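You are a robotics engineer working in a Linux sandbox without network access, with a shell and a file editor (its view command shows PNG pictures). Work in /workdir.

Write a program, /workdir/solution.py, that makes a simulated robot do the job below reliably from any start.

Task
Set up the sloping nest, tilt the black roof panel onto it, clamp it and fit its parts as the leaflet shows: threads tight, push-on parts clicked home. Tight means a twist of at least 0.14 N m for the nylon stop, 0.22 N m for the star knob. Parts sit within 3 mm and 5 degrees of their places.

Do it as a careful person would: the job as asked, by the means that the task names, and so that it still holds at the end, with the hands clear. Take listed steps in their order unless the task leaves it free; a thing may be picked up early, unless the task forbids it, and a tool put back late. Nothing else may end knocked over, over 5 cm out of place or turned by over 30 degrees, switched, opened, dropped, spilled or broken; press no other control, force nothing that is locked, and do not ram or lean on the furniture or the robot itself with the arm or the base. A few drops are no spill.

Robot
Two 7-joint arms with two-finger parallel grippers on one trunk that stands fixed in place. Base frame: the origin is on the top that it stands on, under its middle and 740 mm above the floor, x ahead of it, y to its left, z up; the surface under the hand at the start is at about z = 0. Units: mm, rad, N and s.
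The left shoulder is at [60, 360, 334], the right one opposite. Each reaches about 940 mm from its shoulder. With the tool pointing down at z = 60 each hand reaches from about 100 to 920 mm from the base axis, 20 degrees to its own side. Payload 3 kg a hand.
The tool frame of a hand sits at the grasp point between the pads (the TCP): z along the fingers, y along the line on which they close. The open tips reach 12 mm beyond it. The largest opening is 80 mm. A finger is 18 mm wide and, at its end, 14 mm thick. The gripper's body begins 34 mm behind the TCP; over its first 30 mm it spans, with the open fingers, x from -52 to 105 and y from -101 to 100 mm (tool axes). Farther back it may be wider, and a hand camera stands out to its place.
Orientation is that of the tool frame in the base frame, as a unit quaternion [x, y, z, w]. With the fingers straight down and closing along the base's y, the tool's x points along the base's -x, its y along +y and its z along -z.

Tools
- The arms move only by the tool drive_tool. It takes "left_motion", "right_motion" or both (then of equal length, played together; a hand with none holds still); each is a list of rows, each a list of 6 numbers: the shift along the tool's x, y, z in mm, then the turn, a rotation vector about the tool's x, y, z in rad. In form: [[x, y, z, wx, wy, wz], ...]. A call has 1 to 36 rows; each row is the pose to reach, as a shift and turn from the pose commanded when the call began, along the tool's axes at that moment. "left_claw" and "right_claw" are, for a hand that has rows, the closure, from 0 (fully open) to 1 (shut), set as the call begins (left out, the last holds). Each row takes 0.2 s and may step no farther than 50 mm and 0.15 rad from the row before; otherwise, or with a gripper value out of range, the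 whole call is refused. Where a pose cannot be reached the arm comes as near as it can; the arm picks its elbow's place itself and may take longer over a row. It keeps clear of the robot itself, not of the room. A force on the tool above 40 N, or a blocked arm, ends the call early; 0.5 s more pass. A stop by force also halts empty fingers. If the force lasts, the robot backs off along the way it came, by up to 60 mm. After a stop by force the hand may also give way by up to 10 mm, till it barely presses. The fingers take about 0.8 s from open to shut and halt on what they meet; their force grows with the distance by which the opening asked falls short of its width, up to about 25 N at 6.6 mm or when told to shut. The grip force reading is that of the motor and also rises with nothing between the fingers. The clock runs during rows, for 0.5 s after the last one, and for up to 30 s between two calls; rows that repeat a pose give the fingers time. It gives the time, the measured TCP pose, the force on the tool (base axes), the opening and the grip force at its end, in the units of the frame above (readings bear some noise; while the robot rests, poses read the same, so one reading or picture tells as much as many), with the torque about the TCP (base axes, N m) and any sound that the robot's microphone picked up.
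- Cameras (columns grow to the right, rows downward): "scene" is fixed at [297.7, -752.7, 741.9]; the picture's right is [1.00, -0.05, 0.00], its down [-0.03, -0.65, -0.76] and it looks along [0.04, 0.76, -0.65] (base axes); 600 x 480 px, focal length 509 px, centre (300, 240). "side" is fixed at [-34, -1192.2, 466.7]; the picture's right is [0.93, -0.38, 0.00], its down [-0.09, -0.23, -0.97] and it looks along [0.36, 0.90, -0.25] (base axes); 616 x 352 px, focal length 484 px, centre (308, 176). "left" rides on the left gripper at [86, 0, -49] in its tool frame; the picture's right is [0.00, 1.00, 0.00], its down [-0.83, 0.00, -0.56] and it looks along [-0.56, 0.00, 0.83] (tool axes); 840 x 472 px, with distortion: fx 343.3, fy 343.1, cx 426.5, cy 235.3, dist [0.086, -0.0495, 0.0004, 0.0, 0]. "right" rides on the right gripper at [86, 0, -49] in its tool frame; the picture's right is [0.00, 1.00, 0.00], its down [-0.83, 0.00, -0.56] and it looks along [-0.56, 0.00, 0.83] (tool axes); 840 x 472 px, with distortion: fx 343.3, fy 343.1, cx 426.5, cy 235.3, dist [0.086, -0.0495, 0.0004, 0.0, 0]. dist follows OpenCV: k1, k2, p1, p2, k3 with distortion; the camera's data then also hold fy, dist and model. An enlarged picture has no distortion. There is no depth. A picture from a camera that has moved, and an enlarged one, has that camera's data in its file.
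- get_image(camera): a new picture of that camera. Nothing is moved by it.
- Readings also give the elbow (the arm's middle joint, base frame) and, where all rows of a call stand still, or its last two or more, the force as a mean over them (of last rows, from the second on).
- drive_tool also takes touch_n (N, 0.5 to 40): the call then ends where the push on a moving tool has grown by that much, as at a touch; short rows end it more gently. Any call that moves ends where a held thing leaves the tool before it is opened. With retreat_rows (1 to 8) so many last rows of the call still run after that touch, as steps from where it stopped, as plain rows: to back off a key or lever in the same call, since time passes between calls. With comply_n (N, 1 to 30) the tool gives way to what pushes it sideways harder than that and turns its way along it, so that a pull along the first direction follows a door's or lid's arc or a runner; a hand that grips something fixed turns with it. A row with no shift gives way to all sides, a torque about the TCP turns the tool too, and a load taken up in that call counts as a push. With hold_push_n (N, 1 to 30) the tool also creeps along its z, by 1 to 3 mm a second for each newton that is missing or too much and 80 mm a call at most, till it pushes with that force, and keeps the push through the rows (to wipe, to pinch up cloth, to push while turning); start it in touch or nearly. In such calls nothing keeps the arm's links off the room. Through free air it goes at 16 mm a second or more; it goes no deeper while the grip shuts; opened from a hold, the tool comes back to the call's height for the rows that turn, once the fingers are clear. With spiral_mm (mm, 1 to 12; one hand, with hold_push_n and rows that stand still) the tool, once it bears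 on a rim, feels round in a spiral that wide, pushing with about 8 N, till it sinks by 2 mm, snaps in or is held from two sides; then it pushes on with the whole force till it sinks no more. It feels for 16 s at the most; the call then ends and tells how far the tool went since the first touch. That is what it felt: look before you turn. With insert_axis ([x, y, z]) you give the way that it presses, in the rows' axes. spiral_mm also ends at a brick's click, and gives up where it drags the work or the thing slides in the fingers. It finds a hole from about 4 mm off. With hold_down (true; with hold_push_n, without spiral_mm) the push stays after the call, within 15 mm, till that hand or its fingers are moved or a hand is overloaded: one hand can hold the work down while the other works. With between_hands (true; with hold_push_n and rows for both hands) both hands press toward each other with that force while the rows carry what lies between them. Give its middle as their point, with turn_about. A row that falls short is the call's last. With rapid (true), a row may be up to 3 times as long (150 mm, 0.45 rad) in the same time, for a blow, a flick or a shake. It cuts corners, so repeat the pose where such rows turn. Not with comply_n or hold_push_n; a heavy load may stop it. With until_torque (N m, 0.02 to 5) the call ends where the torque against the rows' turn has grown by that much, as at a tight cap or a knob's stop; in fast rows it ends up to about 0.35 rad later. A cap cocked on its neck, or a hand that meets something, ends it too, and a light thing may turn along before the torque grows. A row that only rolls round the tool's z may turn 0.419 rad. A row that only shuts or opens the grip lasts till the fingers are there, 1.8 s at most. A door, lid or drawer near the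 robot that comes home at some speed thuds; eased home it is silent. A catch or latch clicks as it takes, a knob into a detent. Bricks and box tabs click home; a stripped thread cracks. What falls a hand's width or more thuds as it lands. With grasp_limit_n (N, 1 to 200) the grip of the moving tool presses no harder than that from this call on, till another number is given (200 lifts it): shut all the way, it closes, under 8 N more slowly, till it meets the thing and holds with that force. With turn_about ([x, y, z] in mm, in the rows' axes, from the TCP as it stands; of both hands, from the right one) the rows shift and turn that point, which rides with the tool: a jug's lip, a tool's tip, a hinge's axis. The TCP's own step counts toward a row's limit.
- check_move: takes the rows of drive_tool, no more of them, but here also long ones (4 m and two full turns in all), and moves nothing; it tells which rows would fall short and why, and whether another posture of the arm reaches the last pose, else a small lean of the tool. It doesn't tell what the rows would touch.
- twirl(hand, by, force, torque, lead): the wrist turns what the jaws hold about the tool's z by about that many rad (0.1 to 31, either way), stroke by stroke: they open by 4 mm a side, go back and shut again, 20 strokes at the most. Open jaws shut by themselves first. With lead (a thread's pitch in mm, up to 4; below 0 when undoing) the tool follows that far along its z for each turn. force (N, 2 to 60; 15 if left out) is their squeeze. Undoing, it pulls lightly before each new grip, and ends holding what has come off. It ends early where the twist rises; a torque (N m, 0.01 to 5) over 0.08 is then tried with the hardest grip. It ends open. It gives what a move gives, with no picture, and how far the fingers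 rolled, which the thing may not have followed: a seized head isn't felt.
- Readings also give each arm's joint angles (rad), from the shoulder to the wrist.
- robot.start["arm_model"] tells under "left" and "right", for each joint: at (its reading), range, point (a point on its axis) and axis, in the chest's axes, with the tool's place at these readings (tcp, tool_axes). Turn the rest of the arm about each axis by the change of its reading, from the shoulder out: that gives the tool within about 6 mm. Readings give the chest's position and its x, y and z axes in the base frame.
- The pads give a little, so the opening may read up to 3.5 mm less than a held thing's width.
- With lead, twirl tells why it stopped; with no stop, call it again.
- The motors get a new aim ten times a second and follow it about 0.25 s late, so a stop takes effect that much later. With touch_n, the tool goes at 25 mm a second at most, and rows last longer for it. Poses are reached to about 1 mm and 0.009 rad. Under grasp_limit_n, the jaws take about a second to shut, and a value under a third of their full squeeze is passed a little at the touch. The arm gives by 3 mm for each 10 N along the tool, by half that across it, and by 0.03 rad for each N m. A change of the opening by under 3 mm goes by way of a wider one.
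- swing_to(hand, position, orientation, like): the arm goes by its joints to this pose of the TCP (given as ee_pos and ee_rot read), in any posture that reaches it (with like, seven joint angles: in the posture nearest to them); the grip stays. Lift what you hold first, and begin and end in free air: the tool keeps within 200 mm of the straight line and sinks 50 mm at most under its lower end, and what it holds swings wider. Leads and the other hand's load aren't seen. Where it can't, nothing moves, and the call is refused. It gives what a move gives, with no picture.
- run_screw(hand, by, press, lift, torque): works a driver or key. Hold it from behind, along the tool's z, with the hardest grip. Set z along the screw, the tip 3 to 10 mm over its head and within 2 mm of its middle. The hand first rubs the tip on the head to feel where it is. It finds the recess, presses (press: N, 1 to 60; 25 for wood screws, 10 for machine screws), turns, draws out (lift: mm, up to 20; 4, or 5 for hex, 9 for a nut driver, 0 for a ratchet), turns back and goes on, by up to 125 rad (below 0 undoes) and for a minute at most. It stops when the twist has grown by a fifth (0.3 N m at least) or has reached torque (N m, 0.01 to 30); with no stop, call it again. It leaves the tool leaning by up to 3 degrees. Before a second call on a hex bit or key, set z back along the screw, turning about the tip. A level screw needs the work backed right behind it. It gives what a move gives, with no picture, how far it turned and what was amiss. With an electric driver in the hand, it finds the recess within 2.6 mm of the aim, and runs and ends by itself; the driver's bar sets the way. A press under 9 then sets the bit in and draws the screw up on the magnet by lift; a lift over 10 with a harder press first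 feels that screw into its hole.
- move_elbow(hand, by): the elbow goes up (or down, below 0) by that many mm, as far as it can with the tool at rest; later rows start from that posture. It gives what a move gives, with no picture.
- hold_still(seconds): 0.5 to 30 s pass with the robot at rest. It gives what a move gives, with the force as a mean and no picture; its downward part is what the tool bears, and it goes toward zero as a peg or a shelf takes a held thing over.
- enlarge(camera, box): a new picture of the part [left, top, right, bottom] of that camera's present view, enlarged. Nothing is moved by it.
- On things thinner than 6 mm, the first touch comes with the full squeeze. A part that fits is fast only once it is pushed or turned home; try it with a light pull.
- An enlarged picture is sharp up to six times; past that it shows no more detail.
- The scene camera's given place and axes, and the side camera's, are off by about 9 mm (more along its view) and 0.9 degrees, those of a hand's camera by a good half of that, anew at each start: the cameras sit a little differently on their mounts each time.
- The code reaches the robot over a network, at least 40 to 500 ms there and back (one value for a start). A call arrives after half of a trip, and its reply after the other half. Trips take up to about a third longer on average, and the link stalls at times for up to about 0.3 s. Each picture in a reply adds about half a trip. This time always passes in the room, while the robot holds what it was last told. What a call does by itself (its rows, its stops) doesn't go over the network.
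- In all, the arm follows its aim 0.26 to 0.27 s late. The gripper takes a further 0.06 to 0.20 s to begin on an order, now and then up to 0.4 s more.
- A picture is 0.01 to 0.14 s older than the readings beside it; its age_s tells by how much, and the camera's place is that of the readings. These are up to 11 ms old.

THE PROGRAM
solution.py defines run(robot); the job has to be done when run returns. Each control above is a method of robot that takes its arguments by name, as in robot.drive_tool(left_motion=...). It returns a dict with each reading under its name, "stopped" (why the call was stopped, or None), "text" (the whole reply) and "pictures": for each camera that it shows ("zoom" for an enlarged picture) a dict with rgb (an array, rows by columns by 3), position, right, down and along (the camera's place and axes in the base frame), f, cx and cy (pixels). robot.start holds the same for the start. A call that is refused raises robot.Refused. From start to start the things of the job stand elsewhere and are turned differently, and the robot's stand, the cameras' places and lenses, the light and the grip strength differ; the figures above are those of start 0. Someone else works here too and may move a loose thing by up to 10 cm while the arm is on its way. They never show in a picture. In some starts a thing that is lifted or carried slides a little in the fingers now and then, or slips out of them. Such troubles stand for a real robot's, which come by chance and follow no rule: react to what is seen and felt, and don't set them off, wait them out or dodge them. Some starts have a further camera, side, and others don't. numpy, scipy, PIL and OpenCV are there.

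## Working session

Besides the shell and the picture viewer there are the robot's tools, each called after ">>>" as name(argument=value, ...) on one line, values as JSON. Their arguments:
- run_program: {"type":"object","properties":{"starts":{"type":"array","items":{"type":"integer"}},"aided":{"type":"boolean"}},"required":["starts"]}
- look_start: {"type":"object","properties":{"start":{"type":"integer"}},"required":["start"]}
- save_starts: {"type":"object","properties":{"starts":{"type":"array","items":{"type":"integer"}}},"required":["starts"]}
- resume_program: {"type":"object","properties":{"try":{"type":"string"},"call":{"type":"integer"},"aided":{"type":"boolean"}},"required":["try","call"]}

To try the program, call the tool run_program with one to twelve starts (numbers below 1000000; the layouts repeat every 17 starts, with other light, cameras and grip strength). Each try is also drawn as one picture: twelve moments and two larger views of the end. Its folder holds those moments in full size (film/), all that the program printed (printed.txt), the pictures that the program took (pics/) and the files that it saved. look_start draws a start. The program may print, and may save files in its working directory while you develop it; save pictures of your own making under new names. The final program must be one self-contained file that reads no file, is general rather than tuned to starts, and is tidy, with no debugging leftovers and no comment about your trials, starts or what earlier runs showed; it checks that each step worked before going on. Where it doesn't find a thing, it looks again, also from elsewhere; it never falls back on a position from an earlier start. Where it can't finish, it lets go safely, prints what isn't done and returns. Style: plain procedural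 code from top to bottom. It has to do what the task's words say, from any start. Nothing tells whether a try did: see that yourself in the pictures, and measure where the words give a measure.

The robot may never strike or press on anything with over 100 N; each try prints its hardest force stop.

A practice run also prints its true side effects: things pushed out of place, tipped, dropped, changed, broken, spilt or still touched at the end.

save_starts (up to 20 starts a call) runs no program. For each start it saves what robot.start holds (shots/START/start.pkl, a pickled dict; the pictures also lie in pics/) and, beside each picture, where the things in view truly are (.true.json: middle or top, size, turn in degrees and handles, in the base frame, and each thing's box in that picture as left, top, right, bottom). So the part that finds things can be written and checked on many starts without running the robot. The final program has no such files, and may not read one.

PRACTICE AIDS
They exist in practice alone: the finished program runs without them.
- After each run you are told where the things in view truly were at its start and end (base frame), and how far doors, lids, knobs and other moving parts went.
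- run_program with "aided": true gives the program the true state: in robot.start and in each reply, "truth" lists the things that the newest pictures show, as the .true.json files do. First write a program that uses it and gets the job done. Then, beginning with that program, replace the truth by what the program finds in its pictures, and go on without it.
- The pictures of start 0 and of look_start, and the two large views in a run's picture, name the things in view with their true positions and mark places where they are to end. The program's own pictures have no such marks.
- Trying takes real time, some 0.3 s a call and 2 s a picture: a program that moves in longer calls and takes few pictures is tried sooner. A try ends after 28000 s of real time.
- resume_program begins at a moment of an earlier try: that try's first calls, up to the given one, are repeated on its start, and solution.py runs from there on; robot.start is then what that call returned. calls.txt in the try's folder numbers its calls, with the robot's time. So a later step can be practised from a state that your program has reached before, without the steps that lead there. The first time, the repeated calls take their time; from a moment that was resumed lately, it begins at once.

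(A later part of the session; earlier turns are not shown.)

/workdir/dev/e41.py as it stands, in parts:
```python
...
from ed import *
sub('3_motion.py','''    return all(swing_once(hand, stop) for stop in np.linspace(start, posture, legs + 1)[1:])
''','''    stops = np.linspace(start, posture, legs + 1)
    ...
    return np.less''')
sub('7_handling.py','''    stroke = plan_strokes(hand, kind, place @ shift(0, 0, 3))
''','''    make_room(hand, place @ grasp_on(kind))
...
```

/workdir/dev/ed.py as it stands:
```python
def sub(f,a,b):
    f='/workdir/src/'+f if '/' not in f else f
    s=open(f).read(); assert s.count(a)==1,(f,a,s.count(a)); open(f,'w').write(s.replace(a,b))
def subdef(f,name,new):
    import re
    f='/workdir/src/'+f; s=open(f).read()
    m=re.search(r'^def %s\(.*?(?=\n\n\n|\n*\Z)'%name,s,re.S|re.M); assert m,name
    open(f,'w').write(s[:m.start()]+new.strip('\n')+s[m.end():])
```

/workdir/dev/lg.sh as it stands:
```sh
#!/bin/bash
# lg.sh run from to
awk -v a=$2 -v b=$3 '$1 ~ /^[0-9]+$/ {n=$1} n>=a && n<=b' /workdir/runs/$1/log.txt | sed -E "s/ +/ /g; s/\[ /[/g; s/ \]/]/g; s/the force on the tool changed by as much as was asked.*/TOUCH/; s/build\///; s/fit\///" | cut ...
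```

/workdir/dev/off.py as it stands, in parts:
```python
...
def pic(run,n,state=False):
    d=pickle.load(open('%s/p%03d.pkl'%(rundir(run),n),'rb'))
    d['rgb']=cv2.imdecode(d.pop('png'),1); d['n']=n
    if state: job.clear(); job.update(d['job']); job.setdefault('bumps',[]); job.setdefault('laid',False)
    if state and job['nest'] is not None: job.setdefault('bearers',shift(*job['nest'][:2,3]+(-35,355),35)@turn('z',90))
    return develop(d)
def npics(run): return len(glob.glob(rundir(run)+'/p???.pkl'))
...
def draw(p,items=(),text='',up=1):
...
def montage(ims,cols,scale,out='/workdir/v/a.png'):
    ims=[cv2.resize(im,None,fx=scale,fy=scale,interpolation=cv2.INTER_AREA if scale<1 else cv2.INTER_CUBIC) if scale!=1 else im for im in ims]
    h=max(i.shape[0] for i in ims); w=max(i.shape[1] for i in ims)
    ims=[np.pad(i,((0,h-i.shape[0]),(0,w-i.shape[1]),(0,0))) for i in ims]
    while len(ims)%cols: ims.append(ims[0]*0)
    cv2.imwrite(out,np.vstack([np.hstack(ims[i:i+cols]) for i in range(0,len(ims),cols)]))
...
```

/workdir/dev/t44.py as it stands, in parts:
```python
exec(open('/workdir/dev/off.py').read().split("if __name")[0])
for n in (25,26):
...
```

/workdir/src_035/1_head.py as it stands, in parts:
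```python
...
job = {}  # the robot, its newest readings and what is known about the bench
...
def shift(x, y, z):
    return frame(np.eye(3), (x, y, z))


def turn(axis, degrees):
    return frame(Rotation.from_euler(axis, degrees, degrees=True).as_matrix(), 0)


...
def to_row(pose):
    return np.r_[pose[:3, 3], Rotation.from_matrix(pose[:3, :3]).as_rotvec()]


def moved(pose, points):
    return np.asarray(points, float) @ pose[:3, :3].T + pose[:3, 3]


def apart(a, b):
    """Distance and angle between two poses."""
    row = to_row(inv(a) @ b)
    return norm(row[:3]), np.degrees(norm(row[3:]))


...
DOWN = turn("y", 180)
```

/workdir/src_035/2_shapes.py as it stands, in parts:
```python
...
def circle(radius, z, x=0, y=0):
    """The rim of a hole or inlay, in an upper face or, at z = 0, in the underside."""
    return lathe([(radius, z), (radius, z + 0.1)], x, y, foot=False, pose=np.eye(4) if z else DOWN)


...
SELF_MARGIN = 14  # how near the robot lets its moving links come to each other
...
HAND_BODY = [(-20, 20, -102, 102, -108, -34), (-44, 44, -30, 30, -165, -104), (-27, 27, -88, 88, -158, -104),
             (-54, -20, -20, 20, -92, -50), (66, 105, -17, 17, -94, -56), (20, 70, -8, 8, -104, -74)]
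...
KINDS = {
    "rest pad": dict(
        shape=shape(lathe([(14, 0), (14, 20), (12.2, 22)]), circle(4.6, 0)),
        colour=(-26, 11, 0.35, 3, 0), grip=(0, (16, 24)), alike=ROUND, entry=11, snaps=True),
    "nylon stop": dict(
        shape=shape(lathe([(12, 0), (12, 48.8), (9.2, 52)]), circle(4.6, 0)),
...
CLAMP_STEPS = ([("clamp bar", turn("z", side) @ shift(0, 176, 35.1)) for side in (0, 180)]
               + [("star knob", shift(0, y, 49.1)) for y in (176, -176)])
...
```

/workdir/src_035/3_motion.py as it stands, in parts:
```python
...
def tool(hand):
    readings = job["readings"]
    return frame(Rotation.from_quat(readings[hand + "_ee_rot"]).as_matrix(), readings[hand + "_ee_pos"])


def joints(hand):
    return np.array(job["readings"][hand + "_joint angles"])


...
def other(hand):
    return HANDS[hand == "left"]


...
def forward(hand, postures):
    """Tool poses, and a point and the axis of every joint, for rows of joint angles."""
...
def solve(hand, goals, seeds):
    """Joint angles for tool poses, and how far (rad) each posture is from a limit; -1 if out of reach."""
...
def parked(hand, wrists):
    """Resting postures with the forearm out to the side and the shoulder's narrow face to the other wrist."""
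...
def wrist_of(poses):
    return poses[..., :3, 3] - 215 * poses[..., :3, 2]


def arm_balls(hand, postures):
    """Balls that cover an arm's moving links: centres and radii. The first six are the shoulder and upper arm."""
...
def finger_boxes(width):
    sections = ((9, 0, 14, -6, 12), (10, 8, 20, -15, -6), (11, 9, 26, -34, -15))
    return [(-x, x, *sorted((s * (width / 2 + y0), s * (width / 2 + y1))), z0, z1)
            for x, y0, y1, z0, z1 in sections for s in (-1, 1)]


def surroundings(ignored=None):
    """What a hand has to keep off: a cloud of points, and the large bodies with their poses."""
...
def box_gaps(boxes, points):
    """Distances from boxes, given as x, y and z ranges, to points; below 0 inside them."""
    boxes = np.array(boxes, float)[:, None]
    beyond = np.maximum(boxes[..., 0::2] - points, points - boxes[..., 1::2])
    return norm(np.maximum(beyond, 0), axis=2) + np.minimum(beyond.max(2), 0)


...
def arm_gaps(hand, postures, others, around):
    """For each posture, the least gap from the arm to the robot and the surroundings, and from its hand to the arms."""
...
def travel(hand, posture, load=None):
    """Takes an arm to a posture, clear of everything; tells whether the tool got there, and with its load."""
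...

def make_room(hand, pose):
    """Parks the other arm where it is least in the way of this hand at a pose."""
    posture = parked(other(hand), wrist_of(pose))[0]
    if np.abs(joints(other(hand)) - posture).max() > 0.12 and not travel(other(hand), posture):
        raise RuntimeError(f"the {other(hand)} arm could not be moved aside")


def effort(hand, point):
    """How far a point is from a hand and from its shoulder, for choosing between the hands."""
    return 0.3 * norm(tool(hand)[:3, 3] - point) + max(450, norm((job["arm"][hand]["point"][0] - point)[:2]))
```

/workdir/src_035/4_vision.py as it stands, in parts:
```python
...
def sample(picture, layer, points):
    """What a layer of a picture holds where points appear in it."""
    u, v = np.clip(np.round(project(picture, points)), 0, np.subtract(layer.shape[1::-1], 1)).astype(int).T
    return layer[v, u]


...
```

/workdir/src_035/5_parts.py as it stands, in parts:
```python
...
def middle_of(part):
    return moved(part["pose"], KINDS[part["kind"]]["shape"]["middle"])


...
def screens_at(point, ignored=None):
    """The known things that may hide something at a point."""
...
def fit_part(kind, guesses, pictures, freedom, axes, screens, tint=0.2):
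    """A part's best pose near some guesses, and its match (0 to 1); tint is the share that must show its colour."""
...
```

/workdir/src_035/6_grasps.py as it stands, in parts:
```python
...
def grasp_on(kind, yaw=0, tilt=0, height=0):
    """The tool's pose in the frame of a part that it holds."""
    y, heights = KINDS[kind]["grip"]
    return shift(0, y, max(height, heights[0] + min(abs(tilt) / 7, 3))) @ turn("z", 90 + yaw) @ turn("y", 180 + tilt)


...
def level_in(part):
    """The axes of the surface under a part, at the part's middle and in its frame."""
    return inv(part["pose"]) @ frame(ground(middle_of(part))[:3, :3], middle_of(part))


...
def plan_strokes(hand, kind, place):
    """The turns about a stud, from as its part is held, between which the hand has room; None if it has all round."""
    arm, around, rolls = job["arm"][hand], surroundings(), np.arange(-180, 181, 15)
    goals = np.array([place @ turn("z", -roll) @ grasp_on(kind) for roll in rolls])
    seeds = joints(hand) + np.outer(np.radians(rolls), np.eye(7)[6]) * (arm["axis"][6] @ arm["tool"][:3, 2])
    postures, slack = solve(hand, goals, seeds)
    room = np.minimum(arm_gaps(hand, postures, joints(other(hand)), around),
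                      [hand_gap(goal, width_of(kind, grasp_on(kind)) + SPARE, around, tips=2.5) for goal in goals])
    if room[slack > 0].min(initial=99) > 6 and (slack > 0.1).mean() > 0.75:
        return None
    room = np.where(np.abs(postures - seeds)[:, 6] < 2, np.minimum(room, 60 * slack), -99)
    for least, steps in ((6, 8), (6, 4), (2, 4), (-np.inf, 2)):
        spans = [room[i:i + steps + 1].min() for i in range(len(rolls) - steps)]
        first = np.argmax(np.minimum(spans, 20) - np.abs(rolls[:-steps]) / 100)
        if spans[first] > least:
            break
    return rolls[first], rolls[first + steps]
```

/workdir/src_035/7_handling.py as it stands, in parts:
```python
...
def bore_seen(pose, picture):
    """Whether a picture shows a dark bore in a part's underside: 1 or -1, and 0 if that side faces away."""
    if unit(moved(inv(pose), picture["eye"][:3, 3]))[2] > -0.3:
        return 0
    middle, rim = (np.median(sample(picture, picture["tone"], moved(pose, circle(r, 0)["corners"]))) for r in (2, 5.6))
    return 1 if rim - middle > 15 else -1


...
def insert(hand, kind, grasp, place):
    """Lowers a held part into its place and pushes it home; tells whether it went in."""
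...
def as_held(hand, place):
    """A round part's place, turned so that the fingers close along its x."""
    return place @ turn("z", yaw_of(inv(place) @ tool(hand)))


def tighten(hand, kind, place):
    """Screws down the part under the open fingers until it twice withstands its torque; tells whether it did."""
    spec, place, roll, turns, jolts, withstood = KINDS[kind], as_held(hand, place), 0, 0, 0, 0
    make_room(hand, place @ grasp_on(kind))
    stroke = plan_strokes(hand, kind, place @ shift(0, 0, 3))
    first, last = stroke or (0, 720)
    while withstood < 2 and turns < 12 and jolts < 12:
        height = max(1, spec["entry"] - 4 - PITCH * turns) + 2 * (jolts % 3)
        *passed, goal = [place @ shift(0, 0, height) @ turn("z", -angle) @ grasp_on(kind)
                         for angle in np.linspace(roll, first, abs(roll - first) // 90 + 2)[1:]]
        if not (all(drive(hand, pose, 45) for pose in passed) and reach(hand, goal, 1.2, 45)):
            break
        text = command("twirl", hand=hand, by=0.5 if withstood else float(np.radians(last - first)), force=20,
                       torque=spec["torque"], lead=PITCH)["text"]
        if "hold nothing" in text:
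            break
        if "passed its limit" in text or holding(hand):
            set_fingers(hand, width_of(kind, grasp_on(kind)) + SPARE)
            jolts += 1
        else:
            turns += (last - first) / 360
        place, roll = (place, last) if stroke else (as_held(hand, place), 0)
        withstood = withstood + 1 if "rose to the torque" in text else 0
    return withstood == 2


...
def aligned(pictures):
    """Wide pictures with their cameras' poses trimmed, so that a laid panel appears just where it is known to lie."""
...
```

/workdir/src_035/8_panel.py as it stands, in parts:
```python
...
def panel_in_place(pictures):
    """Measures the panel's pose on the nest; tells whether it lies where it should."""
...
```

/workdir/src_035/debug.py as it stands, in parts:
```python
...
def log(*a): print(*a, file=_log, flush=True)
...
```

```bash
cd /workdir && python - <<'E'
import sys; sys.path.insert(0,'/workdir/dev')
from ed import *
subdef('3_motion.py','make_room','''
def make_room(hand, pose):
    """Parks the other arm, its shoulder turned out of the way of this hand at a pose as far as this arm lets it."""
    idle = other(hand)
    posture = parked(idle, wrist_of(pose))[0]
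    if np.abs(joints(idle) - posture).max() > 0.12:
        travel(idle, posture)
    if apart(tool(idle), forward(idle, posture)[0][0])[0] > 300:
        raise RuntimeError(f"the {idle} arm could not be moved aside")
''')
E
ls runs/035_start398 | grep -v pkl; grep -n "seen clamp bar\|seen star knob" -B1 runs/035_start398/log.txt; grep -n "plan_direct {{clamp\|plan_direct {{star\|plan_strokes" runs/035_start398/log.txt | cut -c1-220
```

```text
calls.txt
film
film.png
log.txt
pics
printed.txt
solution.py
474-432 PIC 56 build/fit
475:   seen clamp bar 0 > {'snap': 4, 'pop': 0}
--
503-459 PIC 59 build/fit
504:   seen clamp bar 0 > {'snap': 4, 'pop': 0}
--
687-640 PIC 62 build/fit
688:   seen star knob 0 > {'snap': 4, 'pop': 0}
--
724-674 PIC 65 build/fit
725:   seen star knob 0 > {'snap': 4, 'pop': 0}
--
969-   seen nylon stop 0 > {'snap': 10, 'pop': 0}
970:   seen clamp bar 0 > {'snap': 10, 'pop': 0}
971:   seen clamp bar 0 > {'snap': 10, 'pop': 0}
972:   seen star knob 0 > {'snap': 10, 'pop': 0}
973:   seen star knob 0 > {'snap': 10, 'pop': 0}
332:  = plan_strokes (0, 60) 0.0s
396:  = plan_strokes None 0.0s
440:  = plan_direct {{clamp bar <[110.3 -99.4   0.1] [  0.  -0. 176.]>} right cost 0.0 grasp <[ 0. -1. 19.] [-180.   15.  -90.]> q[ 1.35 -0.09  0.04  2.94 -0.05  0.55 -3.21]} 3.2s
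476:  = plan_direct {{clamp bar <[223.5 -51.9   0.1] [ -0.    0.  176.6]>} left cost 0.0 grasp <[ 0. -1. 19.] [-180.  -30.  -90.]> q[ 1.25  0.41  0.02  2.17 -0.21  1.06 -0.21]} 1.7s
505:  = plan_direct {{star knob <[ 188.9 -146.6    0.1] [-0.   0.  30.6]>} right cost 0.0 grasp <[ 0.  0. 28.] [180.  30. -30.]> q[ 0.86 -0.07 -0.05  2.9   0.54  0.77 -2.82]} 4.1s
530:  = plan_strokes (0, 30) 0.1s
689:  = plan_direct {{star knob <[275.5 -36.2   0.1] [-0.  -0.  -0.5]>} right cost 0.0 grasp <[ 0.  0. 31.] [180.   0. -90.]> q[ 0.98  0.05  0.    2.76 -0.    0.33 -0.58]} 3.1s
712:  = plan_strokes None 0.1s
```

```bash
cd /workdir && S='s/travel\/swing\/swing_once/SW/; s/out of reach, approached as far as the arm can//; s/.force.: 20, .torque.: 0.[23], .lead.: 1.25//'; bash dev/lg.sh 035_start398 472 492 220 | sed -E "$S";  bash dev/lg.sh 035_start398 630 640 220 | sed -E "$S"; grep -c "plan_strokes (" runs/035*/log.txt; grep -h "plan_strokes (" runs/03[15]*/log.txt | sort | uniq -c
cat > dev/t46.py <<'E'
exec(open('/workdir/dev/off.py').read().split("if __name")[0])
for d in sorted(sum((glob.glob('/workdir/runs/%s*'%a) for a in sys.argv[1:]),[])):
    n=npics(d); ps=[pic(d,n-1),pic(d,n,True)]
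    if len(job['fitted'])<18: continue
    job['laid']=True; panel_in_place(ps); ps=aligned(ps); out=[]
    for part in job['fitted'][6:8]:
        pose,m=fit_part('clamp bar',[part['pose']@turn('z',a) for a in (-5,0,5)],ps,(1,1,.05,.2,.2,6),part['pose'],screens_at(middle_of(part),part))
        r=to_row(inv(part['pose'])@pose); out.append('%s %.1f (%.2f)'%(r[:2].round(1),np.degrees(r[5]),m))
    print(d[14:],*out)
E
python dev/t46.py 031 035
```

```text
472 1132.5 carry/SW r [256.1 -69.9 250.2] F [0.1 0.5 0.6] M [0.02 0.01 0.02] w 31.8 24.8 
473 1135.6 carry/SW r [330.7 375.6 222.6] F [0.2 0.2 -0.5] M [-0.02 0.01 -0.01] w 31.8 25.4 
475 PIC 61 fasten/in_hand/in_hand
 in hand <[0.1 0.3 0.4] [0. 0. 0.]>
476 1138.5 fasten/insert/reach/drive r {'touch_n': 6} [334.2 376. 193.6] F [0.5 -0.1 -0.7] M [-0.03 -0.01 -0.01] w 31.8 24.8 
477 1139.3 fasten/insert/reach/drive r {'touch_n': 6} [333.5 375.7 193.1] F [-0.5 -0.2 1.] M [0.02 0. 0.04] w 31.8 24.9 
478 1140.2 fasten/insert/reach/drive r {'touch_n': 6} [333.3 375.4 191.4] F [0.4 0.5 0.] M [-0.02 -0.04 0.] w 31.8 26.0 
479 1141.0 fasten/insert/reach/drive r {'touch_n': 6} [334.1 375.7 193.3] F [0.1 -0.4 -0.1] M [0.01 0.04 0.01] w 31.8 24.9 
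480 1142.7 fasten/insert/drive r {'touch_n': 4} [338. 375.6 185.8] F [-1.2 -0.1 -0.6] M [-0.01 -0.05 -0.01] w 31.8 24.9 ['stopped in row 6 (right hand): TOUCH
481 1145.3 fasten/insert/stay r {'hold_push_n': 10} [338. 375.7 185.8] F [-4.2 8.6 -8.7] M [-0.08 0.06 0.09] w 31.8 25.0 
482 1146.9 fasten/set_fingers/stay r {'right_claw': 0.48} [338. 375.6 185.7] F [-0.2 -0.1 0.] M [0.01 0.01 -0.01] w 41.7 0.1 
483 1148.3 make_room/SW l [189.2 940.3 488.4] F [0.7 -0. 0.2] M [-0. 0.01 -0.01] w 31.5 0.0 
 = plan_strokes (0, 30) 0.1s
484 1150.5 fasten/tighten/reach/drive r [341.8 376. 180.1] F [0.6 -0.7 0.6] M [0.03 -0.02 -0.] w 41.7 0.0 
485 1151.6 fasten/tighten/reach/drive r [339.6 376.6 183.3] F [1.3 0.5 -0.1] M [-0.05 -0.02 -0.03] w 41.7 0.1 
486 1164.4 fasten/tighten r {'by': 0.52, } [338.9 376. 183.] F [0.4 0.1 -0.2] M [-0.04 0.02 0.02] w 48.7 0.1 ['fingers rolled: 0.524', 'strokes: 1']
487 1165.8 fasten/tighten/reach/drive r [339. 375.4 183.9] F [-0.2 -0.3 -0.7] M [-0.03 -0.02 -0.01] w 48.7 0.1 
488 1179.2 fasten/tighten r {'by': 0.52, } [339.1 375.8 183.4] F [-0.3 0.2 -1.5] M [-0.01 0.01 0.01] w 52.3 0.1 ['fingers rolled: 0.524', 'strokes: 1']
489 1180.7 fasten/tighten/reach/drive r [339.5 375.3 183.4] F [-0.6 1.1 -0.5] M [-0.02 -0. 0.] w 52.3 0.1 
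490 1193.8 fasten/tighten r {'by': 0.52, } [340.2 376.3 183.7] F [0. 0.6 0.1] M [-0.03 -0. 0.01] w 48.8 0.0 ['fingers rolled: 0.524', 'strokes: 1']
491 1195.2 fasten/tighten/reach/drive r [339.5 376.4 182.9] F [0. -0. -0.9] M [-0. -0.06 -0.01] w 48.8 0.0 
492 1207.7 fasten/tighten r {'by': 0.52, } [339.1 376.1 182.9] F [-0. -0.1 -0.1] M [0.04 0. -0.] w 52.4 0.1 ['fingers rolled: 0.524', 'strokes: 1']
630 1855.3 fasten/tighten/reach/drive r [342.2 375.6 176.7] F [0.4 -0.2 0.8] M [0. -0.01 0.] w 52.3 0.1 
631 1861.2 fasten/tighten r {'by': 0.52, } [342.6 376.5 176.7] F [-0.3 -0.7 -0.3] M [-0.02 -0.04 0.02] w 48.7 0.1 ['fingers rolled: 0.524', 'strokes: 1']
632 1862.6 fasten/tighten/reach/drive r [342.3 376.1 177.5] F [-0.6 -0.6 -0.] M [-0.04 -0.02 0.03] w 48.7 0.0 
633 1868.4 fasten/tighten r {'by': 0.52, } [342.3 375.8 177.3] F [-0.2 0.2 0.7] M [0.02 0.02 -0.] w 52.2 0.1 ['fingers rolled: 0.524', 'strokes: 1']
634 1869.8 fasten/tighten/reach/drive r [343.3 375.9 177.7] F [1. -0.7 0.3] M [0.01 -0.04 -0.02] w 52.2 0.1 
635 1882.8 fasten/tighten r {'by': 0.52, } [343.2 375.2 177.5] F [0.9 -0.2 0.4] M [-0.01 0.01 -0.01] w 48.6 0.0 ['fingers rolled: 0.192', 'strokes: 2', 'stopped: the twist at the w
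636 1884.0 fasten/tighten/reach/drive r [343.2 375.4 177.5] F [0.9 -0.2 -0.5] M [0.01 -0.04 0.01] w 48.6 0.1 
637 1897.7 fasten/tighten r {'by': 0.5, } [342.8 375.4 177.7] F [0.8 0.5 -1.] M [-0. 0.03 0.01] w 52.8 0.1 ['fingers rolled: 0.279', 'strokes: 2', 'stopped: the twist at the wrist 
638 1900.8 fasten/withdraw/drive r [329.9 375.5 200.6] F [-1. 0. -0.1] M [0.02 -0.01 0.05] w 52.8 0.1 ['right hand : row 7 (row 7: the arm would meet the other arm; sho']
639 1901.6 fasten/withdraw/drive r [330. 375.6 200.5] F [0.4 -0.5 0.4] M [0.02 0.02 -0.02] w 52.8 0.0 ['right hand : row 1 (row 1: the arm would meet the other arm; sho']
640 PIC 62 fit
 seen star knob 0 > {'snap': 4, 'pop': 0}
 = plan_direct {{star knob <[275.5 -36.2 0.1] [-0. -0. -0.5]>} right cost 0.0 grasp <[0. 0. 31.] [180. 0. -90.]> q[0.98 0.05 0. 2.76 -0. 0.33 -0.58]} 3.1s
runs/035_start372/log.txt:0
runs/035_start373/log.txt:0
runs/035_start375/log.txt:1
runs/035_start377/log.txt:0
runs/035_start378/log.txt:0
runs/035_start381/log.txt:2
runs/035_start383/log.txt:0
runs/035_start384/log.txt:0
runs/035_start388/log.txt:0
runs/035_start392/log.txt:2
runs/035_start398/log.txt:2
runs/035_start405/log.txt:2
      1   = plan_strokes (-30, 30) 0.0s
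      1   = plan_strokes (-75, -15) 0.0s
      4   = plan_strokes (0, 30) 0.1s
      7   = plan_strokes (0, 60) 0.0s
031_start352 [-0.7 -0. ] -0.1 (0.69) [ 0.7 -0.8] 0.1 (0.72)
031_start353 [-0.4  0.3] -0.6 (0.69) [ 0.5 -0.9] 0.1 (0.63)
031_start355 [-0.4 -0.6] -0.6 (0.58) [0.6 0.1] -0.9 (0.57)
031_start356 [-0.7  0.4] 0.0 (0.69) [0.9 0.5] 0.1 (0.66)
031_start358 [-0.6  0.7] -0.4 (0.71) [ 0.6 -0.2] 0.3 (0.69)
031_start359 [-0.6  0.7] -0.1 (0.70) [ 0.7 -0.9] 0.9 (0.70)
031_start360 [-0.7 -0.2] -0.3 (0.72) [ 0.8 -0.1] 0.4 (0.67)
031_start361 [-0.6  0.4] -0.8 (0.73) [0.6 0.5] 0.3 (0.70)
031_start364 [-0.8 -0. ] -0.4 (0.63) [0.9 0.1] 0.3 (0.63)
031_start366 [-0.8 -0.9] 0.0 (0.75) [0.8 0.8] 0.1 (0.73)
031_start371 [-0.6  0.3] -0.8 (0.72) [0.7 0.3] 0.4 (0.70)
035_start372 [-0.5  0.5] -0.2 (0.61) [ 0.8 -0.7] 0.1 (0.57)
035_start373 [-0.7  0.4] -0.1 (0.67) [ 0.7 -0.3] 0.0 (0.61)
035_start377 [-0.5  0.6] -0.0 (0.74) [0.6 0.7] -0.1 (0.66)
035_start378 [-0.6 -0. ] 0.1 (0.68) [0.7 0.5] 0.0 (0.66)
035_start381 [-0.7  0.6] -0.6 (0.73) [0.9 0.2] 0.8 (0.67)
035_start383 [-0.8  0.5] -0.4 (0.70) [0.8 0.4] 0.3 (0.68)
035_start384 [-0.6 -0.7] -0.2 (0.73) [0.7 0.7] 0.0 (0.70)
035_start392 [-0.7  0.4] -1.5 (0.69) [0.7 0.3] 0.3 (0.70)
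035_start398 [-0.6 -0. ] -4.8 (0.68) [0.7 0.6] 0.3 (0.71)
035_start405 [-0.8 -0.6] -0.5 (0.74) [ 0.8 -0.5] 1.1 (0.72)
```

```bash
cd /workdir && cat > dev/t47.py <<'E'
exec(open('/workdir/dev/off.py').read().split("if __name")[0])
def rooms(hand,kind,place,others):
    arm, around, rolls = job["arm"][hand], surroundings(), np.arange(-180, 181, 30)
    goals = np.array([place @ turn("z", -roll) @ grasp_on(kind) for roll in rolls])
    seeds = joints(hand) + np.outer(np.radians(rolls), np.eye(7)[6]) * (arm["axis"][6] @ arm["tool"][:3, 2])
    postures, slack = solve(hand, goals, seeds)
    c,r=arm_balls(hand,postures[6]); l=arm_balls(other(hand),others)[0][0]
    G=norm(c[0,6:,None]-l[None],axis=2)-r[6:,None]-r-SELF_MARGIN; i,j=np.unravel_index(G.argmin(),G.shape)
    H=[(box_gaps(finger_boxes(60)+HAND_BODY,moved(inv(g),l))-r-SELF_MARGIN).min() for g in goals]
    return arm_gaps(hand, postures, others, around).round(0), (i+6,j,G.min().round()), np.round(H)
for d in sorted(glob.glob('/workdir/runs/02[67]_*')+glob.glob('/workdir/runs/03[15]_*')):
    if int(d.split('start')[1])%17 not in (1,7,14): continue
    L=open(d+'/log.txt').read(); ks=[m.start() for m in re.finditer('= plan_strokes',L)]
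    if len(ks)<4: continue
    k=ks[-2]
    n=int(re.findall(r'PIC (\d+)',L[:k])[-1]); p=pic(d,n,True); hand=p['hand']; kind='star knob'
    place=as_held(hand,job['nest']@CLAMP_STEPS[2][1])@shift(0,0,3)
    best=parked(other(hand),wrist_of(place@grasp_on(kind)))[0]
    print(d[-12:],L[k+15:k+24],hand,joints(hand),'other',joints(other(hand))[0].round(2),best[0].round(2),'meet',L[k:ks[-1]].count('would meet'),'noroom',L[k:ks[-1]].count('no room'))
    print('   ',*rooms(hand,kind,place,joints(other(hand)))); print('   ',*rooms(hand,kind,place,best))
E
python dev/t47.py | sed -E 's/np.(int|float)64//g; s/\. +/ /g'
```

```text
026_start303 None 0.1s right [ 1.37  0.69 -0.14  1.49 -0.56  0.62 -3.09] other 0.36 0.06 meet 0 noroom 0
    [10 10 10 10 10 10 10 10 10 10 10 10 10.] ((12), (1), (10.0)) [49 50 58 69 73 67 49 50 58 69 73 67 49.]
    [-7 -7 -7 -7 -7 -7 -7 -7 -7 -7 -7 -7 -7.] ((12), (0), (-7.0)) [69 70 78 92 87 68 69 70 78 92 87 68 69.]
026_start307 None 0.1s right [ 1.28  0.68 -0.02  1.48 -0.67  0.65  0.1 ] other 0.37 0.06 meet 0 noroom 0
    [14 14 14 14 14 14 14 14 14 14 14 14 14.] ((12), (1), (14.0)) [49 49 57 69 72 67 49 49 57 69 72 67 49.]
    [-5 -5 -5 -5 -5 -5 -5 -5 -5 -5 -5 -5 -5.] ((12), (0), (-5.0)) [69 70 78 91 87 68 69 70 78 91 87 68 69.]
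026_start313 None 0.1s right [ 1.19  0.72  0.03  1.36  0.02  0.81 -1.49] other 0.29 0.06 meet 0 noroom 0
    [12 12 12 12 12 12 12 12 12 12 12 12 12.] ((12), (0), (12.0)) [77 68 53 54 61 73 77 68 53 54 61 73 77.]
    [-5 -5 -5 -5 -5 -5 -5 -5 -5 -5 -5 -5 -5.] ((12), (0), (-5.0)) [86 68 68 69 77 90 86 68 68 69 77 90 86.]
027_start324 None 0.1s right [ 1.27  0.68 -0.01  1.49 -0.67  0.65  0.1 ] other 0.37 0.06 meet 0 noroom 0
    [13 13 13 13 13 13 13 13 13 13 13 13 13.] ((12), (1), (13.0)) [48 49 56 68 72 66 48 49 56 68 72 66 48.]
    [-5 -5 -5 -5 -5 -5 -5 -5 -5 -5 -5 -5 -5.] ((12), (0), (-5.0)) [68 69 77 90 86 67 68 69 77 90 86 67 68.]
027_start330 None 0.1s right [ 1.19  0.72  0.03  1.36  0.02  0.8  -1.49] other 0.29 0.06 meet 0 noroom 0
    [12 12 12 12 12 12 12 12 12 12 12 12 12.] ((12), (0), (12.0)) [77 68 53 54 62 74 77 68 53 54 62 74 77.]
    [-5 -5 -5 -5 -5 -5 -5 -5 -5 -5 -5 -5 -5.] ((12), (0), (-5.0)) [86 68 68 69 77 91 86 68 68 69 77 91 86.]
031_start358 None 0.1s right [ 1.26  0.68  0 1.49 -0.68  0.65  0.1 ] other 0.36 0.06 meet 0 noroom 0
    [14 14 14 14 14 14 14 14 14 14 14 14 14.] ((12), (1), (14.0)) [48 49 56 68 72 66 48 49 56 68 72 66 48.]
    [-5 -5 -5 -5 -5 -5 -5 -5 -5 -5 -5 -5 -5.] ((12), (0), (-5.0)) [68 69 77 91 86 68 68 69 77 91 86 68 68.]
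031_start364 None 0.1s right [ 1.2   0.72  0.02  1.36  0.03  0.8  -1.49] other 0.29 0.06 meet 0 noroom 0
    [12 12 12 12 12 12 12 12 12 12 12 12 12.] ((12), (0), (12.0)) [78 68 53 54 61 74 78 68 53 54 61 74 78.]
    [-5 -5 -5 -5 -5 -5 -5 -5 -5 -5 -5 -5 -5.] ((12), (0), (-5.0)) [86 68 68 69 77 91 86 68 68 69 77 91 86.]
031_start371 None 0.1s right [ 1.35  0.68 -0.11  1.5  -0.59  0.62 -3.08] other 0.37 0.06 meet 0 noroom 0
    [11 11 11 11 11 11 11 11 11 11 11 11 11.] ((12), (1), (11.0)) [48 49 57 68 72 66 48 49 57 68 72 66 48.]
    [-7 -7 -7 -7 -7 -7 -7 -7 -7 -7 -7 -7 -7.] ((12), (0), (-7.0)) [69 69 77 91 87 68 69 69 77 91 87 68 69.]
035_start381 (0, 30) 0 right [ 1.18  0.72  0.04  1.36  0.02  0.8  -1.49] other 0.29 0.06 meet 0 noroom 0
    [12 12 12 12 12 12 12 12 12 12 12 12 12.] ((12), (0), (12.0)) [77 67 53 54 61 74 77 67 53 54 61 74 77.]
    [-5 -5 -5 -5 -5 -5 -5 -5 -5 -5 -5 -5 -5.] ((12), (0), (-5.0)) [86 67 68 69 77 91 86 67 68 69 77 91 86.]
035_start392 (0, 30) 0 right [ 1.26  0.68  0 1.49 -0.68  0.65  0.1 ] other 0.37 0.06 meet 2 noroom 0
    [14 14 14 14 14 14 14 14 14 14 14 14 14.] ((12), (1), (14.0)) [48 49 57 69 72 66 48 49 57 69 72 66 48.]
    [-5 -5 -5 -5 -5 -5 -5 -5 -5 -5 -5 -5 -5.] ((12), (0), (-5.0)) [69 69 77 91 87 68 69 69 77 91 87 68 69.]
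035_start398 (0, 30) 0 right [ 1.2   0.72  0.02  1.36  0.02  0.8  -1.49] other 0.29 0.06 meet 2 noroom 0
    [12 12 12 12 12 12 12 12 12 12 12 12 12.] ((12), (0), (12.0)) [77 68 53 54 61 74 77 68 53 54 61 74 77.]
    [-5 -5 -5 -5 -5 -5 -5 -5 -5 -5 -5 -5 -5.] ((12), (0), (-5.0)) [86 68 69 69 77 91 86 68 69 69 77 91 86.]
035_start405 (0, 30) 0 right [ 1.36  0.68 -0.13  1.5  -0.57  0.61 -3.09] other 0.37 0.06 meet 0 noroom 0
    [10 10 10 10 10 10 10 10 10 10 10 10 10.] ((12), (1), (10.0)) [48 49 56 68 72 66 48 49 56 68 72 66 48.]
    [-7 -7 -7 -7 -7 -7 -7 -7 -7 -7 -7 -7 -7.] ((12), (0), (-7.0)) [68 69 77 91 86 68 68 69 77 91 86 68 68.]
```

```bash
cd /workdir && python - <<'E'
import sys; sys.path.insert(0,'/workdir/dev')
from ed import *
sub('7_handling.py','''    make_room(hand, place @ grasp_on(kind))
    stroke =''','''    if norm(wrist_of(place @ grasp_on(kind)) - job["arm"][other(hand)]["point"][1]) < 150:  # beside the other shoulder
        make_room(hand, place @ grasp_on(kind))
    stroke =''')
E
(python dev/t46.py 026 & python dev/t46.py 027 & python dev/t46.py 023 021; wait) 2>&1 | awk '{print}' | sed -E 's/\[[^]]*\]//g; s/\([^)]*\)//g' | tr '\n' ';'; echo; for d in runs/03[15]*; do echo -n "${d##*/} "; grep "rose to the torque" $d/log.txt | grep -o "rolled: [0-9.]*" | awk 'NR%2==0{printf "%s ",$2}'; echo; done
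```

```text
027_start300  -0.6   0.9 ;027_start306  -0.8   0.2 ;027_start311  -0.1   0.2 ;027_start314  -0.4   0.3 ;027_start322  -0.0   0.4 ;027_start324  -0.2   0.8 ;027_start327  -0.1   -0.0 ;027_start330  -0.4   0.1 ;027_start332  -0.4   0.5 ;027_start333  -0.4   0.2 ;026_start301  -0.2   0.1 ;026_start302  -0.2   -0.0 ;026_start303  -0.5   0.1 ;026_start304  -0.2   0.0 ;026_start307  -1.3   0.4 ;026_start309  -0.3   0.2 ;026_start310  -0.4   0.4 ;026_start312  -0.6   0.1 ;026_start313  -0.1   -0.0 ;026_start315  -0.5   0.5 ;026_start316  -0.5   0.4 ;021_start120  -0.7   0.9 ;021_start121  -0.6   0.5 ;021_start122  -0.2   0.8 ;021_start125  0.4   0.7 ;021_start127  0.0   0.5 ;021_start130  -0.6   0.6 ;021_start132  -0.7   0.5 ;021_start134  0.1   0.0 ;021_start135  -0.0   0.8 ;023_start201  -0.5   0.1 ;023_start204  -0.4   0.3 ;023_start205  -0.8   0.8 ;023_start206  0.1   0.8 ;023_start207  0.1   -0.2 ;023_start208  -1.2   0.1 ;023_start211  -0.7   0.4 ;023_start216  -0.7   0.5 ;
031_start352 0.017 0.017 0.017 0.017 
031_start353 0.017 0.017 0.017 0.017 
031_start354 
031_start355 0.017 0.017 0.017 0.017 
031_start356 0.017 0.017 0.017 0.017 
031_start358 0.017 0.017 0.017 0.017 
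031_start359 0.017 0.035 0.017 0.017 
031_start360 0.035 0.017 0.017 0.017 
031_start361 0.017 0.017 0.017 0.017 
031_start364 0.017 0.017 0.017 0.017 
031_start366 0.017 0.017 0.017 0.017 
031_start371 0.017 0.017 0.017 0.017 
035_start372 0.0 0.017 0.017 0.017 
035_start373 0.0 0.017 0.017 0.017 
035_start375 0.017 
035_start377 0.035 0.035 0.017 0.017 
035_start378 0.017 0.017 0.017 0.017 
035_start381 0.035 0.0 0.279 0.017 
035_start383 0.017 0.017 0.017 0.017 
035_start384 0.035 0.017 0.017 0.017 
035_start388 
035_start392 0.017 0.017 0.017 0.017 
035_start398 0.017 0.035 0.279 0.017 
035_start405 0.017 0.0 0.175 0.017 
```

```bash
cd /workdir && S='s/travel\/swing\/swing_once/SW/; s/ M \[[^]]*\]//; s/out of reach, approached as far as the arm can//; s/.force.: 20, .torque.: 0.[23], .lead.: 1.25//'; grep -n "plan_direct {{nylon\|plan_any {{nylon\|seen nylon\|plan_strokes" runs/035_start405/log.txt | sed -E 's/ +/ /g' | cut -c1-200 | head -12; for r in 373 381; do grep -n "confirm None\|CANNOT\|pick/drive.*stopped\|pick/reach.*stopped" runs/035_start$r/log.txt | sed -E "$S; s/ +/ /g" | cut -c1-200; done
```

```text
211: = plan_direct {{nylon stop <[144.4 178.6 0.1] [-0. 0. -0.8]>} right cost 0.0 grasp <[ 0. 0. 26.] [180. 0. -60.]> q[ 1.39 0.39 0.03 2.24 -0.02 0.52 -0.65]} 1.4s
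228: = plan_direct {{nylon stop <[440. -80. 0.1] [ 0. 0. -30.]>} right cost 0.0 grasp <[ 0. 0. 28.1] [180. 15. -60.]> q[ 0.64 0.22 0.01 2.54 0.76 0.3 -1.64]} 1.4s
238: = plan_direct {{nylon stop <[440. -80. 0.1] [ 0. 0. -30.]>} right cost 0.0 grasp <[ 0. 0. 28.1] [180. 15. -60.]> q[ 0.64 0.22 0.01 2.54 0.76 0.3 -1.64]} 1.7s
257: = plan_direct {{nylon stop <[440. -80. 0.1] [ 0. 0. -30.]>} right cost 0.0 grasp <[ 0. 0. 28.1] [180. 15. -60.]> q[ 0.64 0.22 0.01 2.54 0.76 0.3 -1.64]} 1.4s
265: = plan_direct {{nylon stop <[440. -80. 0.1] [ 0. 0. -30.]>} right cost 0.0 grasp <[ 0. 0. 28.1] [180. 15. -60.]> q[ 0.64 0.22 0.01 2.54 0.76 0.3 -1.64]} 1.8s
286: = plan_strokes (0, 60) 0.0s
331: seen nylon stop 0 > {'snap': 4, 'pop': 0}
332: = plan_direct {{nylon stop <[188.8 121. 0.1] [0. 0. 1.6]>} right cost 0.0 grasp <[ 0. 0. 26.] [ 180. 0. -165.]> q[ 1.3 0.29 0.01 2.41 -0.01 0.45 1.02]} 0.9s
352: = plan_strokes None 0.0s
361: seen nylon stop 0 > {'snap': 4, 'pop': 0}
478: = plan_strokes (0, 30) 0.1s
661: = plan_strokes None 0.1s
109:101 build/fit/pick CANNOT ["right hand would fall short: row 5 (row 5: the arm would meet the robot's body; short by 9.0 mm and 0.0 rad; no clear posture reaches the last pose from here; it does w
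125:115 238.7 build/fit/pick/drive l {'touch_n': 6} [197. 408.6 27.1] F [ 0. 0.2 -0.4] w 34.1 0.1 ['stopped in row 7 (left hand): the force on the tool changed by as much as was asked; the commanded p
194:174 build/fit/pick CANNOT ["right hand would fall short: row 5 (row 5: the arm would meet the robot's body; short by 7.0 mm and 0.0 rad; no clear posture reaches the last pose from here; it does w
```

```bash
cd /workdir && python - <<'E'
import sys; sys.path.insert(0,'/workdir/dev')
from ed import *
sub('6_grasps.py','if room[slack > 0].min(initial=99) > 6 and','if room[slack > 0].min(initial=99) > min(6, room.max() - 1) and')
E
S='s/travel\/swing\/swing_once/SW/; s/ M \[[^]]*\]//; s/out of reach, approached as far as the arm can//; s/.force.: 20, .torque.: 0.[23], .lead.: 1.25//; s/ +/ /g'; sed -n '211,286p' runs/035_start405/log.txt | grep "in hand\|PIC\|CANNOT\|stopped\|confirm" | sed -E "$S" | cut -c1-170; echo; bash dev/lg.sh 035_start373 75 150 170 | sed -E "$S" | grep -v "look\|reach/drive\|SW\|PIC" | head -60
```

```text
200 PIC 34 build/fit/pick
 = confirm <[144.8 179.4 0.1] [-0. 0. -0.8]> 0.1s
209 PIC 35 fit/fasten/in_hand/in_hand
 in hand <[ -0.4 1.5 -31.2] [-0. -0. -0.]>
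210 PIC 36 fit/set_down/in_hand/in_hand
 in hand <[ -0. 0.6 -30.1] [0. 0. 0.]>
216 423.5 build/fit/set_down/drive r {'touch_n': 3} [439.7 -80.2 57.7] F [-0.7 0.6 -0.1] w 22.4 36.1 ['stopped in row 12 (right hand): the force on the tool changed by as
224 PIC 37 build/fit/pick
 = confirm <[440.3 -79. 0.1] [ -0. 0. -30.]> 0.1s
234 PIC 38 fit/fasten/in_hand/in_hand
 in hand <[ 0.4 -2. -33.3] [-0. 0. 0.]>
235 PIC 39 fit/set_down/in_hand/in_hand
 in hand <[ 0.2 -1.5 -29.5] [-0. 0. 0.]>
240 465.3 build/fit/set_down/drive r {'touch_n': 3} [441.3 -78.3 58.3] F [ 0. 0.7 -0.6] w 22.5 36.0 ['stopped in row 13 (right hand): the force on the tool changed by as 
246 PIC 40 build/fit/pick
 = confirm <[440.4 -79.6 0.1] [ -0. 0. -30.]> 0.1s
255 PIC 41 fit/fasten/in_hand/in_hand
 in hand <[-1.3 -0.1 0.4] [-0. 0. 0.]>
259 492.7 fit/fasten/insert/drive r {'touch_n': 4} [257.8 270.5 91.1] F [ 0.5 0.8 -0.3] w 22.7 35.9 ['stopped in row 5 (right hand): the force on the tool changed by as m

 = confirm <[234.6 164.2 0.1] [-0. 0. 1.4]> 0.1s
79 153.0 pick/drive r {'touch_n': 6} [235.6 164.5 46.5] F [0.7 -0.4 -0.1] w 37.9 0.1 
80 155.1 pick/drive r {'touch_n': 6} [235.2 163.6 16.2] F [-0.9 0.2 -0.4] w 37.9 0.1 
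81 156.3 pick/set_fingers/stay r {'right_claw': 1.0} [235.1 163.6 16.3] F [-0. 0. -0.4] w 27.1 37.0 
82 158.6 pick/drive r [234. 163.7 87.] F [0.3 0.3 -0.1] w 27.1 37.0 
 in hand <[1.2 0.3 0.] [-0. -0. -0.]>
91 169.8 fasten/insert/drive r {'touch_n': 4} [470.8 159.9 161.4] F [-2.8 0. 1.6] w 27.1 36.8 ['heard: snap', 'stopped in row 9 (right hand): TOUCH
92 172.5 fasten/insert/stay r {'hold_push_n': 10} [470.8 160. 161.4] F [5.6 -0.1 -9.9] w 27.1 37.4 
93 174.2 fasten/set_fingers/stay r {'right_claw': 0.53} [470.8 159.9 161.3] F [-0.2 -0.2 0.7] w 37.8 0.1 
94 176.0 fasten/withdraw/drive r [457.9 159.9 182.8] F [0.1 0.5 -0.3] w 37.8 0.1 
95 177.2 fasten/withdraw/drive r [455.9 159.5 213.3] F [-0.6 0.6 -0.9] w 37.8 0.1 
 seen rest pad 0 > {'snap': 1, 'pop': 0}
 = plan_direct {{rest pad <[225.2 11.9 0.1] [0. -0. 11.2]>} right cost 0.0 grasp <[0. 0. 16.] [180. 0. 150.]> q[1.14 0.14 0.01 2.7 -0. 0.3 1.49]} 1.0s
97 179.3 pick/set_fingers/stay r {'right_claw': 0.53} [455.7 159.8 213.1] F [-0.5 0.4 -0.1] w 37.8 0.1 
 = confirm <[225.8 11.8 0.1] [-0. -0. 11.2]> 0.1s
101 184.6 pick/drive r {'touch_n': 6} [226. 11.7 47.9] F [-0. -0. 0.5] w 37.8 0.0 
102 186.6 pick/drive r {'touch_n': 6} [225.4 12. 16.] F [-0.2 -1.2 -0.1] w 37.8 0.2 
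103 187.7 pick/set_fingers/stay r {'right_claw': 1.0} [225.4 11.9 15.9] F [-0.1 0.1 -0.1] w 27.2 36.8 
104 189.9 pick/drive r [225.6 12.2 85.6] F [-1. -0.4 -0.2] w 27.2 37.1 
 in hand <[1.2 -0.3 0.6] [-0. -0. -0.]>
111 199.8 fasten/insert/drive r {'touch_n': 4} [470.3 -60. 160.9] F [-1.2 -0.6 0.7] w 27.2 37.3 ['heard: snap', 'stopped in row 9 (right hand): TOUCH
112 202.4 fasten/insert/stay r {'hold_push_n': 10} [470.3 -60. 160.9] F [-1.9 -4.1 -11.5] w 27.2 36.9 
113 204.4 fasten/set_fingers/stay r {'right_claw': 0.53} [470.3 -60. 160.8] F [1.2 0.3 0.5] w 38.3 0.1 
114 206.5 fasten/withdraw/drive r [456.8 -59.8 183.2] F [0.4 0. 0.5] w 38.3 0.0 
115 207.7 fasten/withdraw/drive r [453.8 -60. 213.] F [0.5 -0.5 0.8] w 38.3 0.0 
 seen rest pad 0 > {'snap': 2, 'pop': 0}
 = plan_direct {{rest pad <[291.1 171.4 0.1] [-0. -0. 1.6]>} right cost 0.0 grasp <[0. 0. 18.1] [180. 15. 180.]> q[1.22 0.46 -0.04 2.16 -0.52 0.47 1.62]} 2.3s
118 212.5 pick/set_fingers/stay r {'right_claw': 0.53} [454. -60. 213.] F [-0.3 -1.1 0.7] w 38.3 0.0 
 = confirm <[292.1 170.9 0.1] [0. -0. 1.6]> 0.1s
122 217.0 pick/drive r {'touch_n': 6} [290.1 171.3 48.8] F [-0.7 -0.4 1.] w 38.3 0.0 
123 219.0 pick/drive r {'touch_n': 6} [290.6 170.4 18.6] F [-0.1 -0.1 0.8] w 38.3 0.2 
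125 221.1 pick/set_fingers/stay r {'right_claw': 1.0} [292.3 170.9 18.3] F [-0.5 -0.4 -0.8] w 26.6 36.7 
126 223.1 pick/drive r [284.5 170.7 87.3] F [0.3 0.1 0.4] w 26.6 36.7 
 in hand <[0.6 -0.4 0.1] [0. -0. -0.]>
132 232.3 fasten/insert/drive r {'touch_n': 4} [362.4 160.4 109.3] F [-1.4 0.4 0.6] w 26.6 37.4 ['stopped in row 7 (right hand): TOUCH
133 234.9 fasten/insert/stay r {'hold_push_n': 10} [366. 160.7 103.3] F [-3.5 -3. -11.4] w 26.6 36.7 ['heard: snap']
134 236.4 fasten/set_fingers/stay r {'right_claw': 0.53} [365.9 160.6 103.2] F [0.2 -0.1 0.6] w 37.8 0.0 
135 238.2 fasten/withdraw/drive r [352.8 160.6 125.4] F [0.6 -0.2 0.2] w 37.8 0.1 
136 239.5 fasten/withdraw/drive r [350.3 159.5 154.4] F [-0.6 -0.4 -0.7] w 37.8 0.0 
 seen rest pad 0 > {'snap': 3, 'pop': 0}
 = plan_direct {{rest pad <[299.1 97.7 0.1] [0. -0. 0.7]>} right cost 0.0 grasp <[0. 0. 18.1] [180. -15. -0.]> q[1.08 0.33 0.01 2.38 -0.68 0.38 -1.43]} 3.6s
138 244.2 pick/set_fingers/stay r {'right_claw': 0.53} [350.1 159.7 154.4] F [-0.3 0.6 0.7] w 37.8 0.1 
 = confirm <[300.2 97.6 22.] [-180. 0. -179.3]> 0.1s
 = plan_direct None 4.8s
 = plan_any {{rest pad <[300.2 97.6 22.] [-180. 0. -179.3]>} right cost 0.0 grasp <[-0.4 -0. 4.6] [0. 43. 180.]> q[1.27 0.4 0.01 2.3 -1.28 0.78 -0.66]} 1.3s
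144 259.6 pick/set_fingers/stay r {'right_claw': 0.57} [291.7 96.9 86.9] F [0.1 0.6 0.4] w 33.8 0.1 
 = confirm <[299.2 97.6 0.1] [-0. -0. 0.7]> 0.1s
 = plan_direct {{rest pad <[299.2 97.6 0.1] [-0. -0. 0.7]>} right cost 0.0 grasp <[0. 0. 18.1] [180. -15. -0.]> q[1.08 0.33 0.01 2.38 -0.68 0.38 -1.43]} 3.1s
149 268.0 pick/set_fingers/stay r {'right_claw': 0.53} [280.6 100. 79.] F [0.1 -0.2 0.9] w 38.1 0.2 
```

```bash
cd /workdir && grep -B1 "= confirm" runs/035_start373/log.txt | sed -n 10,26p | tr '\n' ' ' | sed -E 's/ +/ /g'; cat > dev/t48.py <<'E'
exec(open('/workdir/dev/off.py').read().split("if __name")[0])
ims=[]
for n in map(int,sys.argv[2:]):
    p=pic(sys.argv[1],n,True); part=min(job['loose'],key=lambda q: norm(middle_of(q)-p['tool'][:3,3]))
    form=KINDS[part['kind']]['shape']; up=part['pose'] if part['pose'][2,2]>0 else part['pose']@shift(0,0,22)@DOWN
    sc=screens_at(middle_of(part),part); piv=part['pose']@level_in(part)
    for g in (up,up@shift(0,0,22)@DOWN):
        pose,m=fit_part(part['kind'],[g],[p],(3,3,.02,.02,.02,.01),piv,sc)
        print(n,round(m,2),bore_seen(pose,p),[np.median(sample(p,p['tone'],moved(pose,circle(r,0)['corners']))).round() for r in (2,5.6)])
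    ims.append(draw(p))
montage(ims,4,0.5)
E
python dev/t48.py 035_start373 27 28 29 30 31
```

```text
142 PIC 29 build/fit/pick = confirm <[300.2 97.6 22. ] [-180. 0. -179.3]> 0.1s -- 147 PIC 30 build/fit/pick = confirm <[299.2 97.6 0.1] [-0. -0. 0.7]> 0.1s -- 152 PIC 31 build/fit/pick = confirm <[300.2 97.7 22. ] [-180. 0. -179.3]> 0.1s -- 161 PIC 32 build/fit/pick = confirm <[299.8 97.3 0.1] [-0. -0. 0.7]> 0.1s -- 170 PIC 33 build/fit/pick = confirm <[298.6 97.8 0.1] [-0. -0. 0.7]> 0.1s -- 195 PIC 36 build/fit/pick = confirm <[ 190.5 -111.7 0.1] [-0. -0. 13.8]> 0.1s 27 0.0 0 [np.float32(518.0), np.float32(518.0)]
27 0.0 -1 [np.float32(518.0), np.float32(518.0)]
28 0.0 0 [np.float32(513.0), np.float32(513.0)]
28 0.0 -1 [np.float32(513.0), np.float32(513.0)]
29 0.7 0 [np.float32(507.0), np.float32(506.0)]
29 0.59 1 [np.float32(473.0), np.float32(502.0)]
30 0.96 0 [np.float32(489.0), np.float32(489.0)]
30 0.69 -1 [np.float32(489.0), np.float32(488.0)]
31 0.65 0 [np.float32(507.0), np.float32(507.0)]
31 0.63 1 [np.float32(473.0), np.float32(504.0)]
```

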